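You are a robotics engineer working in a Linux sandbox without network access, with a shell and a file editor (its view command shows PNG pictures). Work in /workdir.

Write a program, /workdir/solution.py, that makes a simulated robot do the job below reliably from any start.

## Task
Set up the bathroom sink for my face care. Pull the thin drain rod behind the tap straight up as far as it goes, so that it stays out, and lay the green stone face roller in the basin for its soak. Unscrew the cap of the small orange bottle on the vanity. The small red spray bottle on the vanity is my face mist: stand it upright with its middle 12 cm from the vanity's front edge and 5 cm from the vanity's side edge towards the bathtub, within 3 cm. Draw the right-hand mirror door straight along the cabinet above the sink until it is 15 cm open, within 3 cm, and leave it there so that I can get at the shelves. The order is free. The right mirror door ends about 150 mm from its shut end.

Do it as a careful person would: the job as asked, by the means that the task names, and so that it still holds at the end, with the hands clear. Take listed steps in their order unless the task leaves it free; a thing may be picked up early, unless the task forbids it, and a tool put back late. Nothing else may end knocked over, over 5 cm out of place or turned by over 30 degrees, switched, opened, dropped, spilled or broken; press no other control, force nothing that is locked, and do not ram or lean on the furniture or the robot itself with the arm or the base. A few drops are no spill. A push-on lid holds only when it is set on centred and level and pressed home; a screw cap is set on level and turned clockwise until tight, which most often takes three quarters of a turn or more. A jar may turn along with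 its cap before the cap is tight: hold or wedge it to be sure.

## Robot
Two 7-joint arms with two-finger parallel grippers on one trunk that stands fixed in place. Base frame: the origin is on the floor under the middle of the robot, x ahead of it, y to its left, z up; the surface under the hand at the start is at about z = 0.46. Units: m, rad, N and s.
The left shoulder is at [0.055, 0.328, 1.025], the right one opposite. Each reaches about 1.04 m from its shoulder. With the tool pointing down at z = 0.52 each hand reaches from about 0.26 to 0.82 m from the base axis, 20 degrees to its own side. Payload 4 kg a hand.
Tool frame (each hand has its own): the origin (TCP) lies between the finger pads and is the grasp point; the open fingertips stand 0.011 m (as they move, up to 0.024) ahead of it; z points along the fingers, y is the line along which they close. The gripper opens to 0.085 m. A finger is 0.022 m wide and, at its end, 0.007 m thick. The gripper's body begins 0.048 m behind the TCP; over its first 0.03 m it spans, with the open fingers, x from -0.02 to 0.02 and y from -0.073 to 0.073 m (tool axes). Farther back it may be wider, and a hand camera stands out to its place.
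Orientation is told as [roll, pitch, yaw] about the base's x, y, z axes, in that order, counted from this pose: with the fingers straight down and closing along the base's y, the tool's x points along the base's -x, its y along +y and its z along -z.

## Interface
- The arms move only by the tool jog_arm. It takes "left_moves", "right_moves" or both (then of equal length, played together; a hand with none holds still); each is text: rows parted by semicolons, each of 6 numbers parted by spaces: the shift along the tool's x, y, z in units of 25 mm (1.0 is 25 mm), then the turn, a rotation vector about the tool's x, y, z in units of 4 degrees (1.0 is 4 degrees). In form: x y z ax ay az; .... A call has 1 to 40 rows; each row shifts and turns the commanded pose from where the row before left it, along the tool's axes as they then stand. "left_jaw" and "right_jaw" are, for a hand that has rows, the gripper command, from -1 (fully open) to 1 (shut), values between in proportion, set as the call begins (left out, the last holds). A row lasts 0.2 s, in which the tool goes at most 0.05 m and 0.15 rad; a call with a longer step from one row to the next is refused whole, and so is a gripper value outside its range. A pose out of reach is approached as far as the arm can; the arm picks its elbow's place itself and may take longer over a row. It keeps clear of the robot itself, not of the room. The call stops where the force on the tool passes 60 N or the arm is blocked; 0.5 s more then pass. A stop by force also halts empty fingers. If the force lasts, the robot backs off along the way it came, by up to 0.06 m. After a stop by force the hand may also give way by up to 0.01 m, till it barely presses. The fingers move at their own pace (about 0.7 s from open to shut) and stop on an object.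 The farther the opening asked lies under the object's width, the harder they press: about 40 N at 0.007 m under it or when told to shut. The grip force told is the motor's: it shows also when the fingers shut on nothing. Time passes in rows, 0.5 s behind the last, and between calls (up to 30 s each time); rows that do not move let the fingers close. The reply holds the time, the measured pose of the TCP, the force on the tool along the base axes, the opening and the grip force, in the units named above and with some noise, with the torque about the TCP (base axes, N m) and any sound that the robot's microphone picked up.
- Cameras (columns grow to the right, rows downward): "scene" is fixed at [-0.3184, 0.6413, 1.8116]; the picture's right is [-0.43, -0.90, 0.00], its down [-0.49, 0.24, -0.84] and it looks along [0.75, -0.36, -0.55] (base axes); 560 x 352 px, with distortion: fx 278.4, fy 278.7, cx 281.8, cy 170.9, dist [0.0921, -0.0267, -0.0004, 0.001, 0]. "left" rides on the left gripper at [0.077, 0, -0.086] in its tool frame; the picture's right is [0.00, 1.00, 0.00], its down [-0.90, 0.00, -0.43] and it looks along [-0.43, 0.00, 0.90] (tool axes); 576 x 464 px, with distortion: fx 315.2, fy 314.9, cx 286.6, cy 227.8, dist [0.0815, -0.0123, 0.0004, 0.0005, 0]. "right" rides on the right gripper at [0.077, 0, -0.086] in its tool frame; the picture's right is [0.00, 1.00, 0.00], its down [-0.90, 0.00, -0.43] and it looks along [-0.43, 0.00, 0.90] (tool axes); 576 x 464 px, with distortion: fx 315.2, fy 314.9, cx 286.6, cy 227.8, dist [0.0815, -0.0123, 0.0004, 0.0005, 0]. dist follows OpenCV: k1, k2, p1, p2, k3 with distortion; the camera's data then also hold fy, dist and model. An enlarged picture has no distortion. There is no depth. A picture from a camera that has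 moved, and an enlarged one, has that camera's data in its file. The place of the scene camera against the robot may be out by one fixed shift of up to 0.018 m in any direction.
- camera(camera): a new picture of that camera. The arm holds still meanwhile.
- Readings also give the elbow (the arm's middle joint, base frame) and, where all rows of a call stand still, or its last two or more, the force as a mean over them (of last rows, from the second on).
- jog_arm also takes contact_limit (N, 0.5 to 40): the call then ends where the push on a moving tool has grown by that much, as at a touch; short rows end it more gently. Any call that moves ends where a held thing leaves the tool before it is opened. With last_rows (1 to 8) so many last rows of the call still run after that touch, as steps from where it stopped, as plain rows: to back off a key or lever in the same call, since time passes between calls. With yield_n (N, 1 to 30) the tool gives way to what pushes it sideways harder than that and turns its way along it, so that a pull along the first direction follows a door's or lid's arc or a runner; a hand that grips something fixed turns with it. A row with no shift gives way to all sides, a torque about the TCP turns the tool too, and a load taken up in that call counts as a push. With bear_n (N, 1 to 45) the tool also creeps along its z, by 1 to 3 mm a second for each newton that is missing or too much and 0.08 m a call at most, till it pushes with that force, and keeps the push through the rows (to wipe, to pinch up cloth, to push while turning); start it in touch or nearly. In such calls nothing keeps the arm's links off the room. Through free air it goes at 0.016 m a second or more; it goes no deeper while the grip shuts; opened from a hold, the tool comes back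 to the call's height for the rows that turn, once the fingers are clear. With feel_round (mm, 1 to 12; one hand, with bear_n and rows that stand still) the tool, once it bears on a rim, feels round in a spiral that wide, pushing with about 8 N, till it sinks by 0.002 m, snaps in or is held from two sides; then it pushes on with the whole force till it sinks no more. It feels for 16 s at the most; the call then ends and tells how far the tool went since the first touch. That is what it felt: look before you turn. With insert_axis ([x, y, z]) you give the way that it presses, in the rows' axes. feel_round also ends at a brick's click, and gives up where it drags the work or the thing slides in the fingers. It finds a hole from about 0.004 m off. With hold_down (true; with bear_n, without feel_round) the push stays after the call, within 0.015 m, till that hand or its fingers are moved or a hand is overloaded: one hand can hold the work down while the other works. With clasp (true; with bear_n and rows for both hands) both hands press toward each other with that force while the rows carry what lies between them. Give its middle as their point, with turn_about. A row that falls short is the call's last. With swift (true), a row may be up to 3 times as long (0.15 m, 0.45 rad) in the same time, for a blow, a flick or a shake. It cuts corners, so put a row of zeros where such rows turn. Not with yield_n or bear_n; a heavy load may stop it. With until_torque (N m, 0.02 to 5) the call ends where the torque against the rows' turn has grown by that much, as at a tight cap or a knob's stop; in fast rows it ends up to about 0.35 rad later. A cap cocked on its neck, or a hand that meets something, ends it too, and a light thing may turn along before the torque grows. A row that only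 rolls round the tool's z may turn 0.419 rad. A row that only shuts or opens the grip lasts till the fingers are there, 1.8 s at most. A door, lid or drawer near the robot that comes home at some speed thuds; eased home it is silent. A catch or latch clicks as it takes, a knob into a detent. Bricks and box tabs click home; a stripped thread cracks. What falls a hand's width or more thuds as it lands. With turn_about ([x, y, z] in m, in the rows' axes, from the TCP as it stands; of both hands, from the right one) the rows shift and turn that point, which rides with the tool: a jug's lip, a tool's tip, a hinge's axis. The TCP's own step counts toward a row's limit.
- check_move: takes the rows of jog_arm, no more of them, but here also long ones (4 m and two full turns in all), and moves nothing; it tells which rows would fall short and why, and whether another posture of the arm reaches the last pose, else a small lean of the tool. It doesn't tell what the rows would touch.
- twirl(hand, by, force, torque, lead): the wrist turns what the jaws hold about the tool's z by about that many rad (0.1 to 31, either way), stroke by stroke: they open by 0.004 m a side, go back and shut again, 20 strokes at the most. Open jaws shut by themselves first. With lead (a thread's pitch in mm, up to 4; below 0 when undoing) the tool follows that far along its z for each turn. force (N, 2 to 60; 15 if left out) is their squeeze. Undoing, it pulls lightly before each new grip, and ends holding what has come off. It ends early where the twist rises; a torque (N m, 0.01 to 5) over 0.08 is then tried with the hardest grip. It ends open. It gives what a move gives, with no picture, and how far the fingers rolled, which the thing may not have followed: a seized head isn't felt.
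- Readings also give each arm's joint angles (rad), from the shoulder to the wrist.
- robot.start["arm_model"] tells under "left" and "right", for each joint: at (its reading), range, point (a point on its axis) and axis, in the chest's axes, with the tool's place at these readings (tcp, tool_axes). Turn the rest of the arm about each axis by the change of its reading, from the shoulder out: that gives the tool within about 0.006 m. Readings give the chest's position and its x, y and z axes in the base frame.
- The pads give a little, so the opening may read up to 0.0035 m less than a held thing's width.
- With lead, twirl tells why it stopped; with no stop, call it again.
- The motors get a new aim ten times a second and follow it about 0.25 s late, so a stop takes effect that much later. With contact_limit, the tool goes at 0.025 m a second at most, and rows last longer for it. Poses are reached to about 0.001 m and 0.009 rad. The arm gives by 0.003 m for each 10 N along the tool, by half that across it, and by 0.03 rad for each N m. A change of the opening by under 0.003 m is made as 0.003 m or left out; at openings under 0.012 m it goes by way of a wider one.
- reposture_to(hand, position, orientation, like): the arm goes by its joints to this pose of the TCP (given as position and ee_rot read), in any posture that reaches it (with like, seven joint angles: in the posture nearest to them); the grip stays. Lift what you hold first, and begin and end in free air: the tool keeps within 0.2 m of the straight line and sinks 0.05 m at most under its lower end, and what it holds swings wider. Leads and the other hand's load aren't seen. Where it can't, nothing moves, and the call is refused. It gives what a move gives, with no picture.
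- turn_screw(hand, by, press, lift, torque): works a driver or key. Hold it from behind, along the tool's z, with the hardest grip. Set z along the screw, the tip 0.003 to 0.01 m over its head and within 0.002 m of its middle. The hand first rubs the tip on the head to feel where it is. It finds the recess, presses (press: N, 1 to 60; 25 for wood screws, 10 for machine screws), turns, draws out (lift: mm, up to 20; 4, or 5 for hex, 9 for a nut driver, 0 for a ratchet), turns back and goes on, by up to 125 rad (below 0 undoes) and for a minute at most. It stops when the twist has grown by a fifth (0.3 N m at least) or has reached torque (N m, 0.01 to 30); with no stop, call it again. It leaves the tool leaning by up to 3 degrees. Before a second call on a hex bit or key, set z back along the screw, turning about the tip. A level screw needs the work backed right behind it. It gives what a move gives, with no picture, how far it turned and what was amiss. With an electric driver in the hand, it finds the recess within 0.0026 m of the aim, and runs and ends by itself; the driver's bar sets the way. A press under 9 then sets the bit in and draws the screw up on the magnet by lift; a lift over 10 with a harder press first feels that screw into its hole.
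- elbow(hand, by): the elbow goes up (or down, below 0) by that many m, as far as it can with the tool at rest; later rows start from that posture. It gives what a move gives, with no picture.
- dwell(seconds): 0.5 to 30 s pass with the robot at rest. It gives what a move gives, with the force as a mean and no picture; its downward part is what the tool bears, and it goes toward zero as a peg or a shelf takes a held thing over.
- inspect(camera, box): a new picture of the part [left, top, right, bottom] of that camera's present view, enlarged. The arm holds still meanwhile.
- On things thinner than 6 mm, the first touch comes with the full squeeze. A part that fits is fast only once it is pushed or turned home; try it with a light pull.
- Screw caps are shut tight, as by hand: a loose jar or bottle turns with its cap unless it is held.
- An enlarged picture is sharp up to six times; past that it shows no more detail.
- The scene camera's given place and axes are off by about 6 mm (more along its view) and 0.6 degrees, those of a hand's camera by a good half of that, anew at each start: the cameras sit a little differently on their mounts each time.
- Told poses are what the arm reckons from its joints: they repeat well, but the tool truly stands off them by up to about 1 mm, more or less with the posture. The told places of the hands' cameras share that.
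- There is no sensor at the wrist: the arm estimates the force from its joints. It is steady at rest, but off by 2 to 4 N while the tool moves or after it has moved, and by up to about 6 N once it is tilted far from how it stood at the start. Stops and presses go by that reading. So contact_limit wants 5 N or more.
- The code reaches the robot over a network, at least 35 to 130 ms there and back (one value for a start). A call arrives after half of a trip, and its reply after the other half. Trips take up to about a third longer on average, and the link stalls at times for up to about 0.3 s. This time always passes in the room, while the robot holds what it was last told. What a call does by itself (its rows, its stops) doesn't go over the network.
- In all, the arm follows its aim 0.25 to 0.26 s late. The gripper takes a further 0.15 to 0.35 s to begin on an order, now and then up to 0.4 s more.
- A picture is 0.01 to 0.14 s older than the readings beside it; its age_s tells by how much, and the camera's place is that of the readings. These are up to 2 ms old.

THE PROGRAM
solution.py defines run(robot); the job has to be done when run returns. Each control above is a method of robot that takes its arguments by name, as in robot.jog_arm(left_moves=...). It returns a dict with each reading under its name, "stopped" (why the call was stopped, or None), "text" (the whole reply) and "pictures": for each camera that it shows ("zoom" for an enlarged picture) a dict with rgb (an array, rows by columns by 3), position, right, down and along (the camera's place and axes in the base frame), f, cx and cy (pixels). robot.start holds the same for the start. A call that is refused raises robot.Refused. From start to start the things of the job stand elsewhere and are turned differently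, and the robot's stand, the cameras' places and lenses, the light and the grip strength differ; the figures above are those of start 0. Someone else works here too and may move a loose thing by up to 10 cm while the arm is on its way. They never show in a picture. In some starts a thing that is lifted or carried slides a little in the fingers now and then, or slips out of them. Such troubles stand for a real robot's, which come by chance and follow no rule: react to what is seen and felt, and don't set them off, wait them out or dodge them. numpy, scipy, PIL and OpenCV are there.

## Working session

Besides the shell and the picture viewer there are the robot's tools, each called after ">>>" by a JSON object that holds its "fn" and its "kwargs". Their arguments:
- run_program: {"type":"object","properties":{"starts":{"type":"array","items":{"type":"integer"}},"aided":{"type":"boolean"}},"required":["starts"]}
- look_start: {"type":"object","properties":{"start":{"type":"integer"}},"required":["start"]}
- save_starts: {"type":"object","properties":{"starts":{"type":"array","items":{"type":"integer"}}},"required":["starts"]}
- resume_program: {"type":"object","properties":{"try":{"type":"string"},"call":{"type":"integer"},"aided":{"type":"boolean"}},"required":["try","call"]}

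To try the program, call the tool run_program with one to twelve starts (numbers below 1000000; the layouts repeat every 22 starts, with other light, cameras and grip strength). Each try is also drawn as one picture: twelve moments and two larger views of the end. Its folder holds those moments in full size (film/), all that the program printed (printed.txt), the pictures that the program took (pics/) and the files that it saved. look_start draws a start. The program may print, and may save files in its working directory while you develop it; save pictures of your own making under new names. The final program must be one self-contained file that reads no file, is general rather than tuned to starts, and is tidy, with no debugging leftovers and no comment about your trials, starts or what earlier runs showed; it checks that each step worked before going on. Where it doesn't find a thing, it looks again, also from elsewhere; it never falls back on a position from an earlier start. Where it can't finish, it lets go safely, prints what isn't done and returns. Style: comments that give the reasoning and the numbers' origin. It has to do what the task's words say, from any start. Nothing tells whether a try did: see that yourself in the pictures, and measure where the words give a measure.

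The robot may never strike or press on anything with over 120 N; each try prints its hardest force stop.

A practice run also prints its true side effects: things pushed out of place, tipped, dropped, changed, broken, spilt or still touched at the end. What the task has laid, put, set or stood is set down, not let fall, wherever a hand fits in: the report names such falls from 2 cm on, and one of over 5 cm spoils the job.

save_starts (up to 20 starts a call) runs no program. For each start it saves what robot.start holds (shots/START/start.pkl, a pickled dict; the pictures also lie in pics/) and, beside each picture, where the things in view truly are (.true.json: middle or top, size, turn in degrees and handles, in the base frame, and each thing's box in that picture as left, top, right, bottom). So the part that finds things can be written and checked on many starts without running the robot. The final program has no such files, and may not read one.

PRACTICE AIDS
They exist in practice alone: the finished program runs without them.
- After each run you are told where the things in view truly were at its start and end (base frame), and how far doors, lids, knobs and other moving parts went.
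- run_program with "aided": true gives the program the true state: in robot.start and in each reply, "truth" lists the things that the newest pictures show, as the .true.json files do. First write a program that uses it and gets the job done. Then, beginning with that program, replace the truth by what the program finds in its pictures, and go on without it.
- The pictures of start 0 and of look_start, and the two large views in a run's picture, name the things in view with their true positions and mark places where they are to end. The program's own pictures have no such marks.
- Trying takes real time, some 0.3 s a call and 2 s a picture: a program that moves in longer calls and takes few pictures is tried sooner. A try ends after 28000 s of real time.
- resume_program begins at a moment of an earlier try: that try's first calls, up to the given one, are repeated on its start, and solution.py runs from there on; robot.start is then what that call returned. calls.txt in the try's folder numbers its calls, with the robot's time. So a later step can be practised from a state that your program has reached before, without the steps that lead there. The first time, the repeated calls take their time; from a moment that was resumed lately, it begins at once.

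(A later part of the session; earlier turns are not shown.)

```bash
cd /workdir && sed -n 1,340p src/f_job.py
```

```text
# --------------------------------------------------------------- the job ----

MIST_GOAL = np.array([FRONT + 0.12, TUB_SIDE - 0.05, TOP])
DOOR_GOAL = 0.15
GOAL_SLACK = 0.015          # half of what the task allows for the mist and the door
ROLLER_BED = np.array([-0.02, 0.0, BASIN_FLOOR])        # the flat beside the drain
BOTTLE_COLOURS = {"mist": "red", "gel": "orange"}
# Openings with 0.007 to 0.014 to spare on each side; the mist stands 0.018 from the soap.
KNOB_OPENING, HANDLE_OPENING, ROLLER_OPENING = 0.026, 0.04, 0.04
BOTTLE_OPENING, CAP_OPENING = 0.054, 0.04
CARRY_HEIGHT = 0.007        # from so low a bottle that slips out stays standing
CAP_PRESS = 36              # a firm hand's push, well under the arm's stop at 60 N
ALL_HEADINGS = range(-180, 180, 15)


def bottle_grasp(foot, heading, dip, camera_up=True):
    """A grasp on a bottle's straight part, just above its middle of mass.

    The steeper the hand, the more it holds with its fingertips, so that the
    palm stays off the bottle's head.
    """
    axes, steep = aimed(heading, dip, camera_up), np.sin(np.radians(dip))
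    return backed(pose(foot + (0.038 + 0.008 * steep) * UP, axes), 0.008 + 0.005 * steep)


def way_to(grasp, distance=0.06):
    """The two poses from which a hand looks on its way in, and the grasp itself."""
    before = backed(grasp, distance)
    return [shifted(before, max(SAFE_HEIGHT + 0.01 - before[2, 3], 0.02) * UP), before, grasp]


def off_the_flat(points):
    """0 where a small thing stands safely, 1 at the basin's rim or at an edge of the top."""
    return ramp(basin_radius(points), 1.2, 1.0) + ramp(edge_room(points), 0.03, 0.01)


class Job:
    """The five steps.  Each may be called again after a Trouble and goes on from what it sees."""

    def __init__(self, robot):
        self.robot = robot
        self.hands = Hands(robot)
        self.planner = self.hands.planner
        for hand in HANDS:
            self.hands.raise_elbow(hand)
        self.homes = {hand: joints for hand, (joints, _) in self.planner.stands.items()}
        self.near = None        # the hand whose shoulder is nearer to the basin
        self.calibration = dict.fromkeys(HANDS, 0.0)    # how well each camera's mount was fitted
        self.places = {}        # loose thing -> a pose on the surface under its middle
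        self.loaded = set()     # the hands that hold a loose thing
        self.rod = 0.0          # how far it is out
        self.door = 0.0         # how far it is open
        self.gel_home = None    # where the bottle has to go back to, once it was moved
        self.heads = {"mist": SPRAY_HEAD, "gel": CAP}      # what tops the bottles at present

    # --- looking ---

    def view_from_above(self, spot, distance, headings=ALL_HEADINGS):
        """Let the near hand's camera look down on a spot of the top, as straight as it can."""
        options = []
        for heading, slant in product(headings, (0, 15, 30)):
            along, axes = aimed(heading, 90 - slant)[:, 2], aimed(heading, 90 - slant - CAMERA_DIP)
            camera = np.r_[spot[:2], TOP] - distance * along
            options.append((2 * [pose(camera - axes @ CAMERA_IN_TOOL, axes)], slant / 20))
        choices = self.planner.rank(self.near, options, [(FULL_OPENING,)], least=FREE_MARGIN)
        self.hands.travel(choices, FULL_OPENING)
        return self.hands.look(self.near)

    def other_headings(self):
        """Headings from which the near hand's fingers hide other things than they do now."""
        now = heading_of(self.hands.tool(self.near)[:3, 2])
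        return [heading for heading in ALL_HEADINGS if abs(degrees_between(now, heading)) > 50]

    def locate_vanity(self):
        """Find the vanity roughly in the first pictures, then exactly from above."""
        hands = self.hands
        place, match = find_vanity([View(p) for p in self.robot.start["pictures"].values()])
        if match < 0.35:
            raise Trouble("the vanity doesn't show in the pictures")
        self.planner.set_frame(level_pose(*place))
        hand = self.near = min(HANDS, key=lambda h: np.hypot(*self.planner.arms[h].shoulder[:2]))
        shots, headings = [], ALL_HEADINGS
        # From the last, lowest place both fingers show before the bright top.
        for spot, distance in (((-0.08, -0.13), 0.46), ((-0.05, 0.13), 0.46), ((-0.04, 0.0), 0.36)):
            shots.append((self.view_from_above(spot, distance, headings),
                          hands.in_base(hand), hands.width(hand)))
            headings = self.other_headings()
        mount, _ = fit_mount(*shots[-1])
        place, mount, share = fit_vanity(shots, place, mount)
        if DEBUG: print('vanity', place, 'mount', mount, 'share', share, 'match', match)
        if share < 0.4:
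            raise Trouble("the vanity's edges don't show where they should")
        self.planner.set_frame(level_pose(*place))
        hands.mounts[hand], self.calibration[hand] = mount, 1.0
        for view, _, _ in shots:
            view.frame, view.mount = self.planner.frame, mount
        for name in ("mist", "gel", "roller"):
            self.find(name, [view for view, _, _ in shots])

    def find(self, name, views, anywhere=False):
        """Look for a loose thing in pictures; notes and returns its place, or returns None."""
        around = None if anywhere or name not in self.places else spot_of(self.places[name])
        place = (find_roller(views, TOP, around) if name == "roller"
                 else find_bottle(views, BOTTLE_COLOURS[name], self.heads[name], around))
        if place is not None:
            self.put(name, place)
        if DEBUG: report(self, name, place)
        return place

    def put(self, name, place):
        """Note a loose thing's place, also as something for the arms to keep clear of."""
        self.places[name] = place
        x, y, foot = spot_of(place)
        if name == "roller":
            parts = [(*moved(place, [along, 0, 0])[:2], 0.018, foot, foot + 0.018)
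                     for along in np.linspace(-0.055, 0.055, 5)]
        elif name == "cap":
            parts = [(x, y, CAP_RADIUS, foot, foot + CAP_HEIGHT)]
        else:
            parts = [(x, y, max(radius for radius, _ in part), foot, foot + part[-1][1])
                     for part in (BOTTLE_BODY, self.heads[name])]
        self.planner.things[name] = parts

    def search(self, name):
        """Look for a loose thing from several places, first from near where it was last seen."""
        spots = [(-0.08, -0.15), (-0.05, 0.15), (-0.15, 0.0), (0.03, -0.2), (0.03, 0.2)]
        if name in self.places:
            spots.insert(0, 0.7 * spot_of(self.places[name]))
        self.stow(other_hand(self.near))
        headings = ALL_HEADINGS
        for spot in spots:
            place = self.find(name, [self.view_from_above(spot, 0.4, headings)], anywhere=True)
            if place is not None:
                return place
            headings = self.other_headings()
        raise Trouble(f"the {name} doesn't show standing or lying on the vanity as it should")

    def close_look(self, hand):
        """A picture by a hand near its work.  The far hand's camera is calibrated on these."""
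        view = self.hands.look(hand)
        if self.calibration[hand] < 0.8:
            mount, share = fit_mount(view, self.hands.in_base(hand), self.hands.width(hand))
            if DEBUG: print('mount', hand, mount, share)
            if share > max(self.calibration[hand], 0.55) and (np.abs(mount) < 3 * MOUNT_SPREAD).all():
                view.mount = self.hands.mounts[hand] = mount
                self.calibration[hand] = share
        return view

    def find_bar(self, hand, near, size, sign, reach, what):
        """The y of the rod or the handle before the hand; if need be, look again from aside."""
        hands, here = self.hands, self.hands.aim(hand)
        for aside in (0.0, 0.02, -0.02):
            if aside:
                hands.line(hand, shifted(backed(here, 0.02), aside * SIDEWAYS))
            seen = find_upright_bar(self.close_look(hand), near, size, sign, reach)
            if aside:
                hands.line(hand, here)
            if seen is not None:
                return seen
        raise Trouble(f"the {what} doesn't show")

    # --- going to and from the work ---

    def stow(self, hand):
        """Take an arm out of the way: the near one high over the top, the other as it began."""
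        if hand == self.near:
            self.view_from_above((-0.06, 0.0), 0.48)
        elif np.abs(self.planner.stands[hand][0] - self.homes[hand]).max() > 0.3:
            self.hands.travel([Choice(0.0, hand, self.homes[hand], None, [], [])], FULL_OPENING)

    def reach_for(self, name, plan, opening):
        """Bring an open hand round a loose thing, following it if someone moves it.

        plan(place) gives choices whose scripts begin with way_to()'s poses and the lifted
        grasp.  Returns the hand and the script, those four poses set on the thing as seen.
        """
        hands = self.hands
        for _ in range(4):
            planned = self.places[name] if name in self.places else self.search(name)
            choice = hands.travel(plan(planned), opening)
            hand, script, way_out = choice.hand, choice.script.copy(), []
            for k in (0, 1):
                view = self.close_look(hand)
                seen = {other: self.find(other, [view]) for other in list(self.places)
                        if other != "cap"}[name]
                if seen is None:
                    break
                script[:4] = seen @ np.linalg.inv(planned) @ choice.script[:4]
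                shift, turn = gap_between(planned, seen)
                if (np.linalg.norm(shift) > 0.01 or np.linalg.norm(turn) > 0.15 or not
                        self.planner.rank_from_here(hand, [(script[k + 1:], 0.0)], choice.legs[k:], 0.0)):
                    break
                way_out = [hands.aim(hand)]
                hands.settle(hand, script[k + 1])
            else:
                return hand, script
            if way_out:
                hands.line(hand, *way_out)
            if seen is None:
                self.search(name)
        raise Trouble(f"the {name} isn't found twice in the same place")

    def carry(self, hand, way, beneath, opening):
        """Carry what a hand holds along a way, set it down by touch and let go of it.

        The hand goes down until it feels the touch, at most to the pose beneath.
        """
        hands, width = self.hands, self.hands.width(hand)
        self.loaded.add(hand)
        hands.line(hand, *way, speed=0.08)
        touched = hands.lower(hand, beneath)
        if DEBUG: print('set down', touched, hands.tool(hand)[:3, 3] - beneath[:3, 3], hands.force(hand), hands.width(hand))
        if hands.width(hand) < width - 0.005:
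            raise Trouble("it has slipped out of the fingers")
        if not touched:
            raise Trouble("nothing bears it where it should be set down")
        hands.grip(hand, opening)
        self.loaded.discard(hand)

    def let_go(self):
        """After a trouble: set down what is carried, open the hands and draw them back."""
        hands = self.hands
        for hand in sorted(HANDS, key=lambda hand: -hands.tool(hand)[2, 3]):
            hands.ease(hand)
            if hand in self.loaded and hands.width(hand) > 0.005:
                hands.lower(hand, shifted(hands.aim(hand), -0.14 * UP))
            self.loaded.discard(hand)
            if hands.reading[f"{hand}_grip_force"] > 5:
                hands.grip(hand, hands.width(hand) + 0.02 if hands.width(hand) > 0.005 else 0.05)
            joints, width = self.planner.stands[hand]
            tool = hands.aim(hand)
            if (self.planner.clearance(hand, joints, width) > FREE_MARGIN
                    and tool[2, 3] > SAFE_HEIGHT):
                continue
            options = [(way_to(tool, back)[1::-1], abs(back - 0.06)) for back in (0.06, 0.03, 0.002)]
            leg = (width, ("vanity", "cabinet", "handle", *self.places))
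            choices = self.planner.rank_from_here(hand, options, 2 * [leg], -0.01)
            # If no way is known to be clear, the one that the hand came by is the best bet.
            hands.jog(hand, choices[0].script[1:] if choices else [backed(tool, 0.05)], contact_limit=15)

    # --- the drain rod ---

    def pull_to_end(self, hand):
        """Take the knob, lift it till it no longer follows, let go; returns how far it rose."""
        hands = self.hands
        hands.take(hand, KNOB_WIDTH, "knob")
        hands.ease(hand)
        start, rest = hands.tool(hand)[2, 3], hands.force(hand)[2]
        # A step of 0.003 adds some 4 N, so the end is felt long before the knob slips out.
        for _ in range(20):
            height = hands.tool(hand)[2, 3]
            stopped = hands.jog(hand, [shifted(hands.aim(hand), 0.003 * UP)], speed=0.015)
            rise, pull = hands.tool(hand)[2, 3] - start, rest - hands.force(hand)[2]
            at_end = (pull > 10 and start + rise - height < 0.0007
                      and self.rod + rise > ROD_TRAVEL - 0.006)
            if DEBUG: print(f'  ({rise:.4f} {pull:.1f})', end='')
            if at_end or stopped or rise > ROD_TRAVEL + 0.005:
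                break
        self.rod = min(self.rod + rise, ROD_TRAVEL)
        hands.ease(hand)
        hands.grip(hand, KNOB_OPENING)
        if not at_end:
            raise Trouble("the rod's end wasn't felt")
        return rise

    def pull_rod(self):
        hands, options = self.hands, []
        # The camera stays on the room's side, where it sees the rod before the splash back.
        # The pads are long enough to take the knob however far out it is.
        for heading, dip in product(range(-40, 41, 10), (55, 62, 70, 78)):
            grasp = backed(pose(KNOB, aimed(heading, dip, camera_up=False)), 0.014)
            above = backed(grasp, 0.05)
            options.append(([above, grasp, shifted(grasp, ROD_TRAVEL * UP), shifted(above, 0.07 * UP)],
                            abs(heading) / 100 + abs(dip - 70) / 40))
        choice = hands.travel(self.planner.rank(self.near, options, 3 * [(KNOB_OPENING,)]), KNOB_OPENING)
        hand, (above, grasp, _, clear) = choice.hand, choice.script
        # The shiny knob takes on the colours around it, but the rod shows as a dark line.
        y = self.find_bar(hand, KNOB - 0.018 * UP, (ROD_WIDTH, 0.012), -1, 0.012, "drain rod")
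        hands.settle(hand, shifted(grasp, (y - KNOB[1]) * SIDEWAYS))
        self.pull_to_end(hand)
        sunk = self.pull_to_end(hand)       # a rod that has stayed out can't be lifted again
        hands.line(hand, shifted(above, ROD_TRAVEL * UP), clear)
        if sunk > 0.003:
            raise Trouble("the rod sinks back")

    # --- the mirror door ---

    def see_door(self, hand):
        """Note how far the door is open, from the middle part of its pale handle."""
        near = HANDLE + [-HANDLE_DEPTH / 2, self.door, 0.0]
        self.door = self.find_bar(hand, near, (HANDLE_WIDTH, 0.036), 1, 0.02, "door's handle") - HANDLE[1]

    def open_door(self):
        hands, options, expected = self.hands, [], self.door
        for dip, camera_up in product((-20, -12, -4, 4, 12), (True, False)):
            axes = aimed(0, dip, camera_up)
            # The pads' foremost corner stays 0.003 off the glass.
            lead = tip_lead(HANDLE_WIDTH) * axes[:, 2] + [0.011 * abs(axes[0, 0]), 0.0, 0.0]
            shut = pose(np.r_[MIRROR - 0.003, HANDLE[1:]] - lead, axes)
            grasp, end = shifted(shut, expected * SIDEWAYS), shifted(shut, DOOR_GOAL * SIDEWAYS)
            options.append(([backed(grasp, 0.06), grasp, end, backed(end, 0.06)], abs(dip) / 40))
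        legs = 3 * [(HANDLE_OPENING, ("cabinet", "handle"))]
        choice = hands.travel(self.planner.rank(self.near, options, legs), HANDLE_OPENING)
        hand, (before, grasp, _, _) = choice.hand, choice.script
        self.see_door(hand)
        hands.settle(hand, shifted(grasp, (self.door - expected) * SIDEWAYS))
        hands.take(hand, HANDLE_WIDTH, "door's handle")
        # The arm lags by about 1 mm for each newton that the door takes; the readings show that.
        for _ in range(6):
            self.door = hands.tool(hand)[1, 3] - HANDLE[1]
            if DEBUG: print('  door', self.door, hands.force(hand), hands.width(hand))
            if abs(DOOR_GOAL - self.door) < 0.003 or hands.jog(
                    hand, [shifted(hands.aim(hand), (DOOR_GOAL - self.door) * SIDEWAYS)], speed=0.04):
                break
        hands.ease(hand)
        self.door = hands.tool(hand)[1, 3] - HANDLE[1]
        hands.grip(hand, HANDLE_OPENING)
        hands.line(hand, shifted(before, (self.door - expected) * SIDEWAYS))
        self.see_door(hand)
        if abs(DOOR_GOAL - self.door) > GOAL_SLACK:
            raise Trouble(f"the door stands {self.door * 1000:.0f} mm open")

    # --- the roller ---

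    def roller_ways(self, place):
        """Ways for the roller from its place to its bed, as poses under its middle, with costs.

        It crosses the rim side-on and follows the wall down, so that it can't fall far
        if it slips out of the fingers.
        """
        middle, heading = spot_of(place), heading_of(place[:3, 0])
        outline = np.array(list(product(np.linspace(-0.5, 0.5, 5) * ROLLER_LENGTH, (-0.012, 0.012), (0.0,))))
        nearest, ways = heading_of((middle[:2] - BASIN_MIDDLE) / BASIN_HALF), []
        for offset, flip in product((0, -30, 30), (0, 180)):
            outward, along = (BASIN_HALF * aimed(nearest + offset + turn, 0)[:2, 2] for turn in (0, 90))
            rim = BASIN_MIDDLE + outward
            side_on = heading + degrees_between(heading, heading_of(along) + flip)
            lengthwise = side_on + (degrees_between(2 * side_on, 180)) / 2
```

```bash
cd /workdir && sed -n 341,700p src/f_job.py; cat src/g_run.py src/y_debug.py dev_run.py
```

```text
            stops = np.vstack([np.linspace([*middle[:2], heading], [*rim, side_on], 3, endpoint=False),
                               np.linspace([*rim, side_on], [*ROLLER_BED[:2], lengthwise], 5)])
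            way = [level_pose(x, y, np.radians(turn)) for x, y, turn in stops]
            way = [shifted(stop, (surface_height(moved(stop, outline)).max() + 0.012) * UP) for stop in way]
            room = self.planner.room_distance([moved(stop, outline) for stop in way], ("vanity", "roller"))
            ways.append((way, abs(offset) / 100 + abs(side_on - heading) / 120
                         + 5 * ramp(room.min(), 0.015, 0.0)))
        return ways

    def roller_choices(self, place):
        middle, along = spot_of(place), place[:3, 0]
        balance = middle + 0.008 * along        # the stone head is the heavier end
        options, ways = [], self.roller_ways(place)
        for flip, dip, camera_up in product((0, 180), (90, 75, 60, 45), (True, False)):
            if dip == 90 and not camera_up:
                continue
            axes = aimed(heading_of(along) + flip, dip, camera_up)
            # The pads' lowest corner stays 0.0015 above the top.
            lead = tip_lead(ROLLER_THICKNESS) * axes[:, 2] - 0.011 * abs(axes[2, 0]) * UP
            grasp = pose(balance + 0.0015 * UP - lead + 0.004 * axes[:, 2] * [1, 1, 0], axes)
            for way, cost in ways:
                carried = np.array(way) @ np.linalg.inv(place) @ grasp
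                options.append(([*way_to(grasp, 0.07), *carried, shifted(carried[-1], -0.018 * UP)],
                                cost + (90 - dip) / 40))
        legs = 2 * [(ROLLER_OPENING, ("roller", "vanity"))] + 9 * [(0.03, ("vanity",), ("roller",))]
        return [choice for hand in HANDS for choice in self.planner.rank(hand, options, legs)]

    def roller_in_basin(self):
        """Look whether the roller lies at the bottom of the basin."""
        self.stow(other_hand(self.near))
        headings = ALL_HEADINGS
        for distance in (0.3, 0.24):
            place = find_roller([self.view_from_above(ROLLER_BED, distance, headings)],
                                BASIN_FLOOR, ROLLER_BED)
            if DEBUG: print('in basin', None if place is None else spot_of(place))
            if place is not None and basin_radius(spot_of(place)) < 0.5:
                return True
            headings = self.other_headings()
        return False

    def lay_roller(self):
        if "roller" not in self.places and self.roller_in_basin():
            return
        hand, script = self.reach_for("roller", self.roller_choices, ROLLER_OPENING)
        *way, laid = script[3:]
        self.hands.take(hand, ROLLER_THICKNESS, "roller")
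        del self.places["roller"], self.planner.things["roller"]
        self.carry(hand, way, shifted(laid, -0.02 * UP), 0.03)
        self.hands.line(hand, shifted(way[-1], 0.01 * UP), *way[-2:2:-1], shifted(way[3], 0.1 * UP))
        if not self.roller_in_basin():
            raise Trouble("the roller doesn't show at the bottom of the basin")

    # --- the bottles ---

    def bend_between(self, name, foot, goal):
        """A corner for a bottle's way that keeps it over the flat and off other things."""
        bends = top_grid(0.02)[2].reshape(-1, 3)
        ways = np.concatenate([np.linspace(foot, bends, 16), np.linspace(bends, goal, 16)])
        gaps = self.planner.room_distance(ways + 0.02 * UP, ("vanity", name)) - BOTTLE_RADIUS
        costs = (np.linalg.norm(bends - foot, axis=1) + np.linalg.norm(bends - goal, axis=1)
                 + 0.05 * np.linalg.norm(bends - (foot + goal) / 2, axis=1)
                 + 0.5 * off_the_flat(ways).mean(axis=0) + 2 * ramp(gaps, 0.025, 0.005).mean(axis=0)
                 + 10 * (gaps.min(axis=0) < 0.004))
        return bends[costs.argmin()]

    def carry_choices(self, name, foot, goal, swings):
        """Ways for either hand to take a bottle at foot and stand it at goal."""
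        bend, options = self.bend_between(name, foot, goal), []
        for heading, dip, camera_up, swing in product(
                range(-120, 121, 15), (20, 35, 50, 65, 80), (True, False), swings):
            grasp = bottle_grasp(foot, heading, dip, camera_up)
            over_bend, stood = (
                shifted(swung(grasp, foot, swing * share), place - foot)
                for share, place in ((0.5, bend), (1.0, goal)))
            lifted = [shifted(tool, CARRY_HEIGHT * UP) for tool in (grasp, over_bend, stood)]
            options.append(([*way_to(grasp), *lifted, *way_to(stood)[::-1]],
                            abs(dip - 45) / 100 + abs(swing) / 60))
        legs = (2 * [(BOTTLE_OPENING,)] + 4 * [(2 * BOTTLE_RADIUS, (), (name,))]
                + 2 * [(BOTTLE_OPENING, (), (name,))])
        return [choice for hand in HANDS for choice in self.planner.rank(hand, options, legs)]

    def stands_at(self, name, goal):
        return np.linalg.norm(spot_of(self.places[name]) - goal) < GOAL_SLACK

    def carry_bottle(self, name, goal, swings):
        """Stand a bottle at a goal, turned by one of the swings (degrees)."""
        hands = self.hands
        hand, script = self.reach_for(
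            name, lambda place: self.carry_choices(name, spot_of(place), goal, swings), BOTTLE_OPENING)
        *way, stood, before, above = script[3:]
        hands.take(hand, 2 * BOTTLE_RADIUS, f"{name} bottle")
        if name == "gel" and self.gel_home is None:
            self.gel_home = spot_of(self.places[name])
        foot = np.linalg.solve(script[2], self.places[name][:, 3])
        try:
            self.carry(hand, way, shifted(stood, -0.006 * UP), BOTTLE_OPENING)
        finally:    # wherever the hand has got to, the bottle is near it
            self.put(name, pose(np.r_[(hands.tool(hand) @ foot)[:2], TOP], np.eye(3)))
        hands.line(hand, before, above)
        if self.find(name, [self.close_look(hand)]) is None:
            self.search(name)
        if not self.stands_at(name, goal):
            raise Trouble(f"the {name} bottle doesn't stand where it was to be set down")

    def place_mist(self):
        if "mist" not in self.places or not self.stands_at("mist", MIST_GOAL):
            self.carry_bottle("mist", MIST_GOAL, (0, -30, 30, -60, 60))
        self.stow(other_hand(self.near))

    # --- the cap ---

    def turn_choices(self, hand, foot, heading):
        """Ways for a hand to come down on the cap and roll 60 degrees either way, with 10 to spare."""
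        options = []
        # The fingertips end 0.004 over the cap's lower edge, which rises by 0.003 as it turns.
        tcp = foot + (CAP_FOOT + 0.004 + tip_lead(2 * CAP_RADIUS)) * UP
        for turn in range(-180, 180, 30):
            grasp = pose(tcp, aimed(heading + turn, 90))
            # Best with the camera facing the holding hand, whose fingers then hide least.
            options.append(([backed(grasp, 0.07), grasp, rolled(grasp, -70), rolled(grasp, 70)],
                            abs(turn) / 200))
        return self.planner.rank(hand, options, 3 * [(CAP_OPENING, ("gel",))], least=0.004)

    def hold_choices(self, place):
        """Ways to hold the bottle from the side that leave the other hand room on the cap.

        At a dip of 14 degrees the hand just clears both the top and the turning hand.
        """
        planner, foot, choices = self.planner, spot_of(place), []
        options = [(way_to(bottle_grasp(foot, heading, 14)), 0.0) for heading in ALL_HEADINGS]
        for holder in HANDS:
            turner, stand, headings = other_hand(holder), planner.stands[holder], []
            if not self.turn_choices(turner, foot, 0.0):
                continue
            for hold in planner.rank(holder, options, 2 * [(BOTTLE_OPENING,)]):
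                heading = round(heading_of(hold.script[0][:3, 2]))
                if heading not in headings and len(headings) < 4:
                    headings.append(heading)
                    planner.stands[holder] = (hold.last, 2 * BOTTLE_RADIUS)
                    choices += [hold._replace(cost=hold.cost + turn.cost)
                                for turn in self.turn_choices(turner, foot, heading)[:1]]
            planner.stands[holder] = stand
        return choices

    def work_spot(self):
        """The nearest place on the top where both hands can work on the bottle."""
        place = self.places["gel"]
        spots = [np.array([x, y, TOP]) for x, y in (
            (-0.14, -0.25), (-0.19, -0.25), (-0.2, -0.19), (-0.2, -0.13), (-0.205, -0.06), (-0.2, 0.13))]
        spots.sort(key=lambda spot: np.linalg.norm(spot - spot_of(place)))
        try:
            for spot in [spot_of(place)] + spots:
                self.put("gel", pose(spot, np.eye(3)))
                if (self.planner.room_distance(spot + 0.01 * UP, ("vanity", "gel")) > 0.03
                        and self.hold_choices(self.places["gel"])):
                    return spot
        finally:
            self.put("gel", place)
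        raise Trouble("there is no place where both hands reach the bottle")

    def lay_cap(self, hand, foot):
        """Set the cap that a hand holds over the bottle down beside it, off the bottle's way home."""
        hands, tool = self.hands, self.hands.aim(hand)
        home = foot if self.gel_home is None else self.gel_home
        bend = self.bend_between("gel", foot, home)
        way_home = np.vstack([np.linspace(foot, bend, 20), np.linspace(bend, home, 20)])
        options = []
        for heading, distance, roll in product(
                ALL_HEADINGS, (0.055, 0.07, 0.09, 0.12, 0.16), range(-150, 61, 30)):
            spot = foot + distance * aimed(heading, 0)[:, 2]
            if off_the_flat(spot) < 0.5 and np.linalg.norm(way_home - spot, axis=1).min() > 0.05:
                over = shifted(rolled(tool, roll), (spot - spot_of(tool)) * [1, 1, 0])
                # There the fingertips are 0.01 above the top.
                low = shifted(over, (TOP + 0.01 + tip_lead(2 * CAP_RADIUS) - tool[2, 3]) * UP)
                options.append(([over, low, shifted(low, -0.008 * UP), shifted(over, 0.04 * UP)],
                                10 * distance + 2 * off_the_flat(spot) + abs(roll) / 200))
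        legs = [(2 * CAP_RADIUS,)] + 3 * [(CAP_OPENING, ("vanity",))]
        choices = self.planner.rank_from_here(hand, options, legs, least=0.004)
        if not choices:
            raise Trouble("there is no room to set the cap down")
        _, over, low, laid, clear = choices[0].script
        self.carry(hand, [over, low], shifted(laid, -0.005 * UP), CAP_OPENING)
        self.put("cap", pose(np.r_[laid[:2, 3], TOP], np.eye(3)))
        hands.line(hand, clear)

    def loosen_cap(self, hand, grasp):
        """Break the cap's seal; grasp is the pose for a full grip on it.

        The seal takes some 0.45 N m, and a weak grip slips at half of that.  So the
        fingertips are shut on the rim of the cap's top, where they wedge, and press
        down while they turn, as one does with a tight cap.
        """
        hands = self.hands
        # The rim catches the tips within 0.003 of height; above that they shut on nothing.
        for rise in np.arange(0.007, -0.006, -0.0015):
            hands.settle(hand, shifted(rolled(grasp, -30), rise * UP))
            if hands.grip(hand, 0.0) > 1.5 * CAP_RADIUS:
                break
            hands.grip(hand, CAP_OPENING)
        else:
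            raise Trouble("the fingers don't meet the cap")
        hands.ease(hand)
        if DEBUG: print('rim', round(rise, 4), hands.width(hand), hands.tool(hand)[:3, 3], hands.force(hand))
        rim, rest = hands.aim(hand), hands.force(hand)[2]
        # The arm gives by 0.35 to 0.85 mm for each newton, by its posture: three steps get there.
        give, stopped = 0.00035, None
        for _ in range(3):
            sunk = rim[2, 3] - hands.tool(hand)[2, 3]
            if stopped or sunk > 0.004:     # the tips have slid off the rim
                break
            stopped = hands.jog(hand, [shifted(rim, -(sunk + give * CAP_PRESS) * UP)], speed=0.02)
            lag = hands.tool(hand)[2, 3] - hands.aim(hand)[2, 3]
            give = np.clip(lag / max(hands.force(hand)[2] - rest, 5.0), 0.0003, 1.5 * give)
            if DEBUG: print('  pressed', hands.width(hand), hands.tool(hand)[:3, 3], hands.force(hand), round(lag, 4))
        if not stopped:
            hands.jog(hand, [rolled(hands.aim(hand), 60)])      # the seal holds for 30 degrees
        if DEBUG: print('  turned', hands.width(hand), hands.tool(hand)[:3, 3], hands.force(hand), [(x['yaw'], x['tilt']) for x in self.robot.camera(camera=other_hand(hand)).get('truth') or [] if 'gel' in x['name']])
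        hands.ease(hand)
        hands.grip(hand, CAP_OPENING)

    def cap_is_free(self, hand):
        """Lift the gripped cap by 0.006: while the thread holds it, the arms give instead.

        A free cap is lifted clear of the neck.
        """
        hands, holder = self.hands, other_hand(hand)
        hands.ease(hand)
        seat, apart = hands.aim(hand), hands.tool(hand)[2, 3] - hands.tool(holder)[2, 3]
        hands.jog(hand, [shifted(seat, 0.006 * UP)], speed=0.02)
        if DEBUG: print('  lifted', round(hands.tool(hand)[2, 3] - hands.tool(holder)[2, 3] - apart, 4), hands.tool(hand)[:3, 3], hands.force(hand), hands.force(holder), hands.width(hand), hands.width(holder))
        if (hands.tool(hand)[2, 3] - hands.tool(holder)[2, 3] > apart + 0.003
                and not hands.jog(hand, [shifted(seat, 0.02 * UP)], speed=0.01, contact_limit=8)
                and hands.width(hand) > 1.5 * CAP_RADIUS):
            return True
        if hands.width(hand) < 1.5 * CAP_RADIUS:
            raise Trouble("the cap has slipped out of the fingers")
        hands.jog(hand, [seat], speed=0.02)
        return False

    def turn_cap_off(self, hand, grasp):
        """Turn the cap, a third of a turn with each grip, until it comes up off the neck."""
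        hands = self.hands
        for stroke in range(26):
            # The first stroke centres the hand.  The thread is 1.3 turns long, so a cap
            # that is still on after five more strokes is still sealed.
            if stroke % 5 == 1:
                self.loosen_cap(hand, grasp)
            hands.settle(hand, rolled(grasp, -60))
            hands.take(hand, 2 * CAP_RADIUS, "cap")
            hands.ease(hand)
            hands.line(hand, rolled(hands.aim(hand), 120))
            grasp = shifted(grasp, (spot_of(hands.tool(hand)) - spot_of(grasp)) * [1, 1, 0])
            if self.cap_is_free(hand):
                self.loaded.add(hand)
                self.heads["gel"] = BOTTLE_NECK
                return
            hands.grip(hand, CAP_OPENING)
        raise Trouble("the cap doesn't come off")

    def unscrew(self):
        """Hold the bottle with one hand while the other turns the cap off and sets it down."""
        hands = self.hands
        holder, hold = self.reach_for("gel", self.hold_choices, BOTTLE_OPENING)
        hands.take(holder, 2 * BOTTLE_RADIUS, "gel bottle")
        self.loaded.add(holder)
        turner, planned = other_hand(holder), spot_of(self.places["gel"])
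        turn = hands.travel(self.turn_choices(turner, planned, heading_of(hold[2][:3, 2])), CAP_OPENING)
        # The holding fingers have centred the bottle between them; how deep it stands in
        # them shows better from above.
        self.find("gel", [self.close_look(turner)])
        deeper = np.cross(hold[2][:3, 1], UP)
        foot = planned + deeper * np.clip((spot_of(self.places["gel"]) - planned) @ deeper / 2, -0.003, 0.003)
        self.turn_cap_off(turner, shifted(turn.script[1], foot - planned))
        self.lay_cap(turner, foot)
        self.stow(turner)
        # The pull on the cap may have raised the bottle by a millimetre or two.
        hands.lower(holder, shifted(hold[2], -0.002 * UP))
        hands.grip(holder, BOTTLE_OPENING)
        self.loaded.discard(holder)
        hands.line(holder, hold[1], hold[0])

    def open_gel(self):
        """Unscrew the cap; if both hands can't reach the bottle, fetch it and take it back."""
        if self.heads["gel"] is CAP:
            if "gel" not in self.places:
                self.search("gel")
            for hand in HANDS:
                self.stow(hand)
            spot = self.work_spot()
            if DEBUG: print('work spot', spot)
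            if not self.stands_at("gel", spot):
                self.carry_bottle("gel", spot, (0,))
                for hand in HANDS:
                    self.stow(hand)
            self.unscrew()
        if self.gel_home is not None and not self.stands_at("gel", self.gel_home):
            for hand in HANDS:
                self.stow(hand)
            self.carry_bottle("gel", self.gel_home, (0,))
        self.stow(other_hand(self.near))

    # --- the end ---

    def review(self):
        """Look at the mist once more, since someone else works here, and leave the hands clear."""
        self.search("mist")
        self.place_mist()
        self.stow(self.near)


def attempt(job, what, step):
    """Try a step up to three times; returns whether it worked."""
    for _ in range(3):
        try:
            step()
            return True
        except (Trouble, job.robot.Refused) as trouble:
            print(f"Trouble with {what}: {trouble}.")
        with suppress(job.robot.Refused):
            job.let_go()
    return False


def run(robot):
    job = Job(robot)
    if DEBUG: job.TF = true_frame(robot)
    if not attempt(job, "finding the vanity", job.locate_vanity):
        print("Nothing is done: the vanity wasn't found.")
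        return
    if DEBUG and job.TF is not None: D=np.linalg.inv(job.TF)@job.planner.frame;print('FRAME ERR',D[:3,3],D[1,0])
    # The open bottle comes last, when the least is left to do around it.
    steps = {"the drain rod": job.pull_rod, "the mirror door": job.open_door,
             "the face roller": job.lay_roller, "the face mist": job.place_mist,
             "the orange bottle": job.open_gel, "the last look": job.review}
    undone = [what for what, step in steps.items() if not attempt(job, what, step)]
    print(f"Not done: {', '.join(undone)}." if undone else "All is done.")
DEBUG=False
def true_frame(robot):
    t={x['name']:x for x in robot.start.get('truth',[])}
    if t: return level_pose(*t['bathroom sink']['top'][:2],np.radians(t['bathroom sink']['yaw']))
def report(J,name,place):
    if place is None: return
    if getattr(J,'TF',None) is None: return print('   seen',name,place[:3,3])
    k={'mist':'face mist bottle','gel':'travel shower gel','roller':'jade face roller'}[name]
    tr=[x for x in J.hands.last_truth if x['name']==k]
    e=None if not tr else (moved(J.planner.frame,place[:3,3])-tr[0]['centre'])@J.TF[:3,:3]
    print('   seen',name,place[:3,3],'err mm',None if e is None else (e[:2]*1000).round(1),'t',J.hands.reading['clock'])
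DEBUG=True
np.set_printoptions(precision=4,suppress=True,linewidth=200)
import builtins
def print(*a,**k):
    with open('log.txt','a') as f: builtins.print(*a,**k,file=f)
    if str(a[0]).startswith(('Trouble','All is','Not','Noth')): builtins.print(*a)
```

```bash
cd /workdir && cat solution.py; ls runs | tail -12; sed -n 150,175p runs/034_start13/calls.txt | cut -c1-200; tail -40 runs/034_start13/log.txt | cut -c1-220; cat t_sim.py
```

```text
import pickle
def run(robot):
    pickle.dump({k:v for k,v in robot.start.items()},open('state.pkl','wb'));print(robot.start['right_position'],robot.start['right_grip_width'])
029_start6
030_start14
031_start14
031_start2
031_start6
032_start14
033_start14
034_start13
034_start14
034_start7
034_start9
035_start7
150 241.0 s jog_arm
151 241.9 s jog_arm
152 246.1 s jog_arm
153 247.5 s jog_arm
154 248.5 s jog_arm
155 249.2 s jog_arm
156 253.4 s jog_arm
157 254.2 s jog_arm
158 255.1 s jog_arm
159 257.1 s jog_arm
160 258.0 s jog_arm
161 261.2 s jog_arm
162 262.5 s jog_arm
163 263.5 s jog_arm
164 267.3 s jog_arm
165 268.1 s jog_arm
166 269.2 s jog_arm
167 270.4 s jog_arm
168 271.4 s jog_arm
169 277.6 s jog_arm
170 282.0 s reposture_to
171 286.5 s reposture_to
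172 290.2 s reposture_to
173 292.1 s jog_arm
174 293.1 s jog_arm
175 294.6 s reposture_to
   seen roller [-0.1674 -0.1965  0.829 ] err mm [ 1.4 -2.6] t 18.9
FRAME ERR [ 0.0045 -0.0017  0.    ] -0.0034494066740285646
   bar 0.385 at 3.0 rival -0.022
take knob left 0.0115 [-0.0883 -3.4003  1.7   ] [ 0.468   0.001  -0.8837] [-0.8837  0.0076 -0.468 ]
  (0.0026 2.2)  (0.0057 2.1)  (0.0083 0.3)  (0.0116 1.4)  (0.0146 0.6)  (0.0176 1.0)  (0.0201 1.3)  (0.0201 6.7)  (0.0202 12.1)take knob left 0.0115 [-0.5934 -1.9021  2.3   ] [ 0.4635 -0.0035 -0.8861] [-0.886   0.0067 -0
  (0.0000 4.5)  (0.0000 10.3)   bar 0.249 at 2.5 rival 0.058
take door's handle left 0.012 [-4.2831 -4.9148  0.5   ] [ 0.9974 -0.0005 -0.0717] [-0.0717  0.0013 -0.9974]
  door 0.0018822044038949715 [-4.2831 -4.9148  0.5   ] 0.012
  door 0.1481802992108755 [-8.573  -7.8296 -0.2   ] 0.012
   bar 0.269 at -0.5 rival 0.054
   seen roller [-0.1677 -0.1927  0.829 ] err mm [1.1 1.1] t 97.0
   seen roller [-0.1674 -0.1927  0.829 ] err mm [1.4 1.1] t 98.9
take roller left 0.012 [-0.8993 -0.2031  1.9   ] [-0.005 -0.003 -1.   ] [-0.0073 -1.      0.003 ]
set down True [ 0.0025 -0.0011  0.0188] [-0.001  0.3    2.   ] 0.012
in basin [-0.0155 -0.003   0.706 ]
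   seen mist [0.0464 0.2853 0.829 ] err mm [0.9 0.4] t 131.4
   seen mist [0.0463 0.2852 0.829 ] err mm [0.8 0.3] t 133.1
take mist bottle left 0.0336 [ 1.6024 -0.6945  1.6   ] [ 0.6404 -0.0018 -0.7681] [0.7681 0.0014 0.6404]
set down True [ 0.001  -0.0006  0.0068] [ 0.9045 -1.2969  2.3   ] 0.0336
   seen mist [-0.1177  0.2717  0.829 ] err mm [0.7 0.4] t 148.8
work spot [-0.2224 -0.2971  0.829 ]
   seen gel [-0.2229 -0.2958  0.829 ] err mm [1.5 1.2] t 172.9
   seen gel [-0.2225 -0.2949  0.829 ] err mm [2.  2.1] t 175.4
take gel bottle left 0.0324 [-3.401   0.2883  0.9   ] [-0.4858 -0.8412 -0.2375] [-0.1162 -0.2071  0.9714]
mount right [ 0.002  -0.0007 -0.0017  0.0002  0.0011  0.0012] 0.4957983193277311
   seen gel [-0.2263 -0.2971  0.829 ] err mm [-1.9 -0. ] t 192.9
take cap right 0.0228 [-0.0086  2.5     1.8   ] [-0.002 -0.    -1.   ] [ 1.      0.0019 -0.002 ]
  lifted -0.0001 [-0.2247 -0.2969  0.9321] [-3.4027  0.7883 -8.2   ] [-0.8993 -0.2031  7.    ] 0.0223 0.0324
rim 0.007 0.0223 [-0.2236 -0.2966  0.9354] [-1.6052  1.4945  1.2   ]
  pressed 0.0223 [-0.2235 -0.2962  0.9353] [-3.9876 -3.6138 19.5   ] 0.0125
  pressed 0.0221 [-0.2236 -0.296   0.9351] [-5.3831 -4.9186 28.3   ] 0.0187
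  pressed 0.0221 [-0.2236 -0.296   0.9351] [-6.3769 -6.722  37.6   ] 0.0248
  turned 0.0221 [-0.2248 -0.2951  0.9353] [-6.2703 -8.6217 38.2   ] [(-162.0, 0), (-17.0, 1)]
take cap right 0.0228 [-1.6965 -1.0059  0.4   ] [ 0.007 -0.002 -1.   ] [ 1.     -0.0021  0.007 ]
  lifted 0.0002 [-0.2244 -0.2967  0.9331] [-1.1052  1.4962 -6.9   ] [-2.4024  0.6917  5.7   ] 0.0228 0.0324
take cap right 0.0223 [-1.4979 -0.6052 -0.2   ] [-0.003 -0.002 -1.   ] [ 1.     -0.0001 -0.003 ]
  lifted 0.0053 [-0.2239 -0.2969  0.9345] [-1.3093  2.6955 -0.3   ] [-5.4038  1.0814  0.5   ] 0.0223 0.0324
Trouble with the orange bottle: there is no room to set the cap down.
   seen mist [-0.117   0.2714  0.829 ] err mm [1.4 0. ] t 301.0
All is done.
"""kinematic dry run of the whole job: python t_sim.py [-m seed] layouts..."""
from sol import *
import sol,truth,sys,time,traceback
np.set_printoptions(precision=3,suppress=True,linewidth=200)
class R:
    class Refused(Exception): pass
    def twirl(s,**k): return dict(s.H.reading,stopped=None,text='fingers rolled')
class H(Hands):
    def __init__(s,robot):
        super().__init__(robot);s.reading=dict(s.reading);robot.H=s;s.held={};s.worst=1;s.n=0
    def set(s,hand,q):
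        T=s.planner.frame@s.planner.arms[hand].forward(q)[0][0]
        s.reading[f'{hand}_joint angles']=q;s.reading[f'{hand}_position']=T[:3,3]
        s.reading[f'{hand}_ee_rot']=Rotation.from_matrix(T[:3,:3]@ZERO_TURN).as_euler('xyz');s.note(s.reading)
        if hand in s.held:
            n,rel=s.held[hand];s.world[n]=s.tool(hand)@rel
    def jog(s,hand,targets,speed=0.1,**o):
        arm=s.planner.arms[hand];q=s.planner.stands[hand][0][None];last=s.aim(hand)
        for t in targets:
            for b in straight_way(last,t,0.01,0.1):
                q,ok=arm.follow(q,b[None],3);last=b
                if arm.joint_room(q)[0]<0 or not ok[0]: s.set(hand,q[0]);s.resync(hand);return 'limit'
        s.set(hand,q[0]);s.aims[hand]=s.planner.frame@last
    def lower(s,hand,t):
        a=s.aim(hand);s.jog(hand,[shifted(t,min(0.005,a[2,3]-t[2,3])*UP)]);return True
    def grip(s,hand,w):
        if w==0: w=0.022
        else:
            if hand in s.held:
                n,_=s.held.pop(hand);p=s.world[n];s.world[n]=pose(np.r_[p[:2,3],TOP],np.eye(3) if n!='roller' else p[:3,:3])
        s.reading[f'{hand}_grip_width']=w;s.note(s.reading);return w
    def take(s,hand,th,what):
        s.reading[f'{hand}_grip_width']=th;s.note(s.reading);n=what.split()[0]
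        if n in s.world: s.held[hand]=(n,np.linalg.inv(s.tool(hand))@s.world[n])
        s.log.append(f'{n}:{hand[0]}{heading_of(s.tool(hand)[:3,2]):.0f}/{np.degrees(np.arcsin(-s.tool(hand)[2,2].clip(-1,1))):.0f}')
    def reposture(s,hand,goal):
        s.n+=np.abs(goal-s.planner.stands[hand][0]).max();s.set(hand,goal);s.resync(hand);return True
    def raise_elbow(s,hand):
        arm=s.planner.arms[hand];q=s.planner.stands[hand][0][None];T=arm.forward(q)[0]
        if arm.elbow_lean(q)<=0.6: return
        for _ in range(60):
            t,p,a=arm.forward(q);Jm=np.concatenate([np.cross(a,t[:,None,:3,3]-p),a],2)[0].T;n=np.linalg.svd(Jm)[2][-1]
            c=[arm.follow(q+k*0.08*n,T,3)[0] for k in (-1,0,1)];q=min(c,key=arm.elbow_lean)
            if arm.elbow_lean(q)<0.15: break
        s.set(hand,q[0]);s.resync(hand)
    def look(s,hand): return None
class J(Job):
    def locate_vanity(s):
        s.planner.set_frame(s.F);s.near=min(HANDS,key=lambda h:np.hypot(*s.planner.arms[h].shoulder[:2]))
        for h in HANDS: s.hands.set(h,s.planner.stands[h][0]);s.hands.resync(h)
        headings=ALL_HEADINGS
        for spot,d in (((-0.08,-0.13),0.46),((-0.05,0.13),0.46),((-0.04,0.0),0.36)):
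            s.view_from_above(spot,d,headings);headings=s.other_headings()
        for n in list(s.hands.world): s.find(n,None)
    def find(s,name,views,anywhere=False):
        s.put(name,s.hands.world[name]);return s.places[name]
    def close_look(s,hand): return None
    def loosen_cap(s,hand,grasp): pass
    def find_bar(s,hand,near,*a): return near[1]
    def roller_in_basin(s):
        s.stow(other_hand(s.near));s.view_from_above(ROLLER_BED,0.3);return basin_radius(s.hands.world['roller'][:3,3])<.5
    def pull_to_end(s,hand):
        s.hands.take(hand,.011,'knob');r=ROD_TRAVEL-s.rod;s.hands.line(hand,shifted(s.hands.aim(hand),r*UP));s.rod+=r;s.hands.grip(hand,KNOB_OPENING);return r
sol.Hands=H
def make(i,seed=None):
    t,s=truth.load(i);o,Rm,a=truth.frame(t);F=pose(o,Rm);r=R();r.start=s;s['stopped']=None
    j=J(r);j.F=F;Fi=np.linalg.inv(F);W=j.hands.world={};j.hands.log=[]
    for n,k in[('mist','face mist bottle'),('gel','travel shower gel'),('roller','jade face roller')]:
        W[n]=pose(np.r_[moved(Fi,t[k]['centre'])[:2],TOP],about_z(np.radians(t[k]['yaw'])-a) if n=='roller' else np.eye(3))
    if seed is not None:
        g=np.random.default_rng([i,seed]);j.planner.rng=g
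        for n in W: j.put(n,W[n])
        for n in W:
            for _ in range(200):
                p=shifted(W[n],g.uniform(.03,.1)*aimed(g.uniform(0,360),0)[:,2]);pts=moved(p,[[x,0,0.01] for x in ((-.06,-.03,0,.03,.06) if n=='roller' else (0,))])
                if j.planner.room_distance(pts,('vanity',n)).min()>.03 and edge_room(p[:3,3])>.015 and basin_radius(p[:3,3])>1.1: W[n]=p;j.put(n,p);j.hands.log.append(f'{n}@{p[0,3]:.2f},{p[1,3]:.2f}');break
        j.places.clear();j.planner.things.clear()
    return j
if __name__=='__main__':
    args=sys.argv[1:];seed=None
    if args[0]=='-m': seed=int(args[1]);args=args[2:]
    for i in map(int,args):
        j=make(i,seed);t0=time.time();bad=0
        for step in (j.locate_vanity,j.pull_rod,j.open_door,j.lay_roller,j.place_mist,j.open_gel):
            t1=time.time()
            for k in range(2):
                try: step();break
                except Trouble as e:
                    j.hands.log.append(f'!!{step.__name__}:{e}@'+'>'.join(f.name for f in traceback.extract_tb(e.__traceback__)[1:]));j.let_go()
            j.hands.log.append(f'({time.time()-t1:.0f}s)')
        print(i,' '.join(j.hands.log),'travel %.0f'%j.hands.n,flush=True)
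```

>>> {"fn": "resume_program", "kwargs": {"try": "034_start13", "call": 161}}

```text
start 13: the program ran to its end; ended at 261 s after 0 calls; force stops 0; side effects: travel shower gel is still touched; travel shower gel/cap is still touched; picture: runs/036_start13/film.png
truly, at the start (base frame, m): pop-up drain rod middle [0.796, 0.445, 0.879], slid to -0.0 (shut 0.0, open 0.02); jade face roller middle [0.43, 0.237, 0.838], turned 90.0 degrees; bathroom sink top [0.595, 0.432, 0.706], turned 0.0 degrees; right mirror door middle [0.757, 0.369, 1.505], slid to 0.0 (shut 0.0, open 0.27); travel shower gel middle [0.374, 0.134, 0.869], turned -162.0 degrees; face mist bottle middle [0.646, 0.715, 0.87], turned -70.0 degrees; vanity far corner top [0.47, 0.705, 0.829], turned 0.0 degrees; travel shower gel cap middle [0.374, 0.134, 0.907], turned -162.0 degrees; air freshener can middle [0.676, -0.268, 1.305], turned -89.0 degrees; hand sanitizer bottle middle [0.699, -0.352, 1.283], turned -80.0 degrees; mousse can middle [0.677, -0.201, 1.3], turned -101.0 degrees; hair dryer middle [0.688, -0.386, 1.005], turned -90.0 degrees; body lotion bottle middle [0.697, -0.441, 1.293], turned -80.0 degrees; foot balm tube middle [0.674, -0.539, 1.282], turned -77.0 degrees; fuchsia lipstick cap middle [0.685, -0.1, 1.02], turned 0.0 degrees; water spray trigger middle [0.723, 0.185, 0.96], turned to -0.0 degrees (shut 0.0, open 22.0)
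truly, at the end (base frame, m): pop-up drain rod middle [0.796, 0.445, 0.899], slid to 0.02 (shut 0.0, open 0.02); jade face roller middle [0.581, 0.428, 0.718], turned 90.0 degrees; bathroom sink top [0.595, 0.432, 0.706], turned 0.0 degrees; right mirror door middle [0.757, 0.516, 1.505], slid to 0.1465 (shut 0.0, open 0.27); travel shower gel middle [0.374, 0.134, 0.87], turned -162.0 degrees; face mist bottle middle [0.482, 0.702, 0.87], turned -70.0 degrees; vanity far corner top [0.47, 0.705, 0.829], turned 0.0 degrees; travel shower gel cap middle [0.374, 0.134, 0.91], turned -138.0 degrees; curling iron middle [0.711, 0.058, 0.843], turned 0.0 degrees; curling iron cord middle [0.687, 0.105, 0.719]; hair dryer cord middle [0.689, -0.028, 0.927]; water spray trigger middle [0.723, 0.185, 0.96], turned to -0.0 degrees (shut 0.0, open 22.0); water spray bottle middle [0.756, 0.194, 0.917], turned -75.0 degrees; curling iron clamp middle [0.758, 0.058, 0.861], turned to -0.0 degrees (shut 0.0, open 20.0); sink stopper middle [0.613, 0.432, 0.705], slid to 0.006 (shut 0.0, open 0.006); beard wash bottle middle [0.79, 0.273, 0.899], turned -110.0 degrees
truly, parts that move: pop-up drain rod slides from 0 (shut) to 20 (open) mm: -0 at the start, -0 to 20 on the way, 20 at the end; right mirror door slides from 0 (shut) to 270 (open) mm: 0 at the start, 0 to 146.5 on the way, 146.5 at the end; water spray trigger turns from 0 (shut) to 22 (open) degrees: -0 at the start, -0 to -0 on the way, -0 at the end; beard wash pump slides from 0 (shut) to 14 (open) mm: -0 at the start, -0 to -0 on the way, -0 at the end; hand soap pump slides from 0 (shut) to 14 (open) mm: -0 at the start, -0 to -0 on the way, -0 at the end; cold sink handle turns from 0 (shut) to 70 (open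) degrees: 0 at the start, 0 to 0 on the way, 0 at the end; hot sink handle turns from 0 (shut) to 70 (open) degrees: 0 at the start, 0 to 0 on the way, 0 at the end; body lotion pump slides from 0 (shut) to 14 (open) mm: -0 at the start, -0 to -0 on the way, -0 at the end
[0.3746, 0.1338, 0.9292] 0.0223
```

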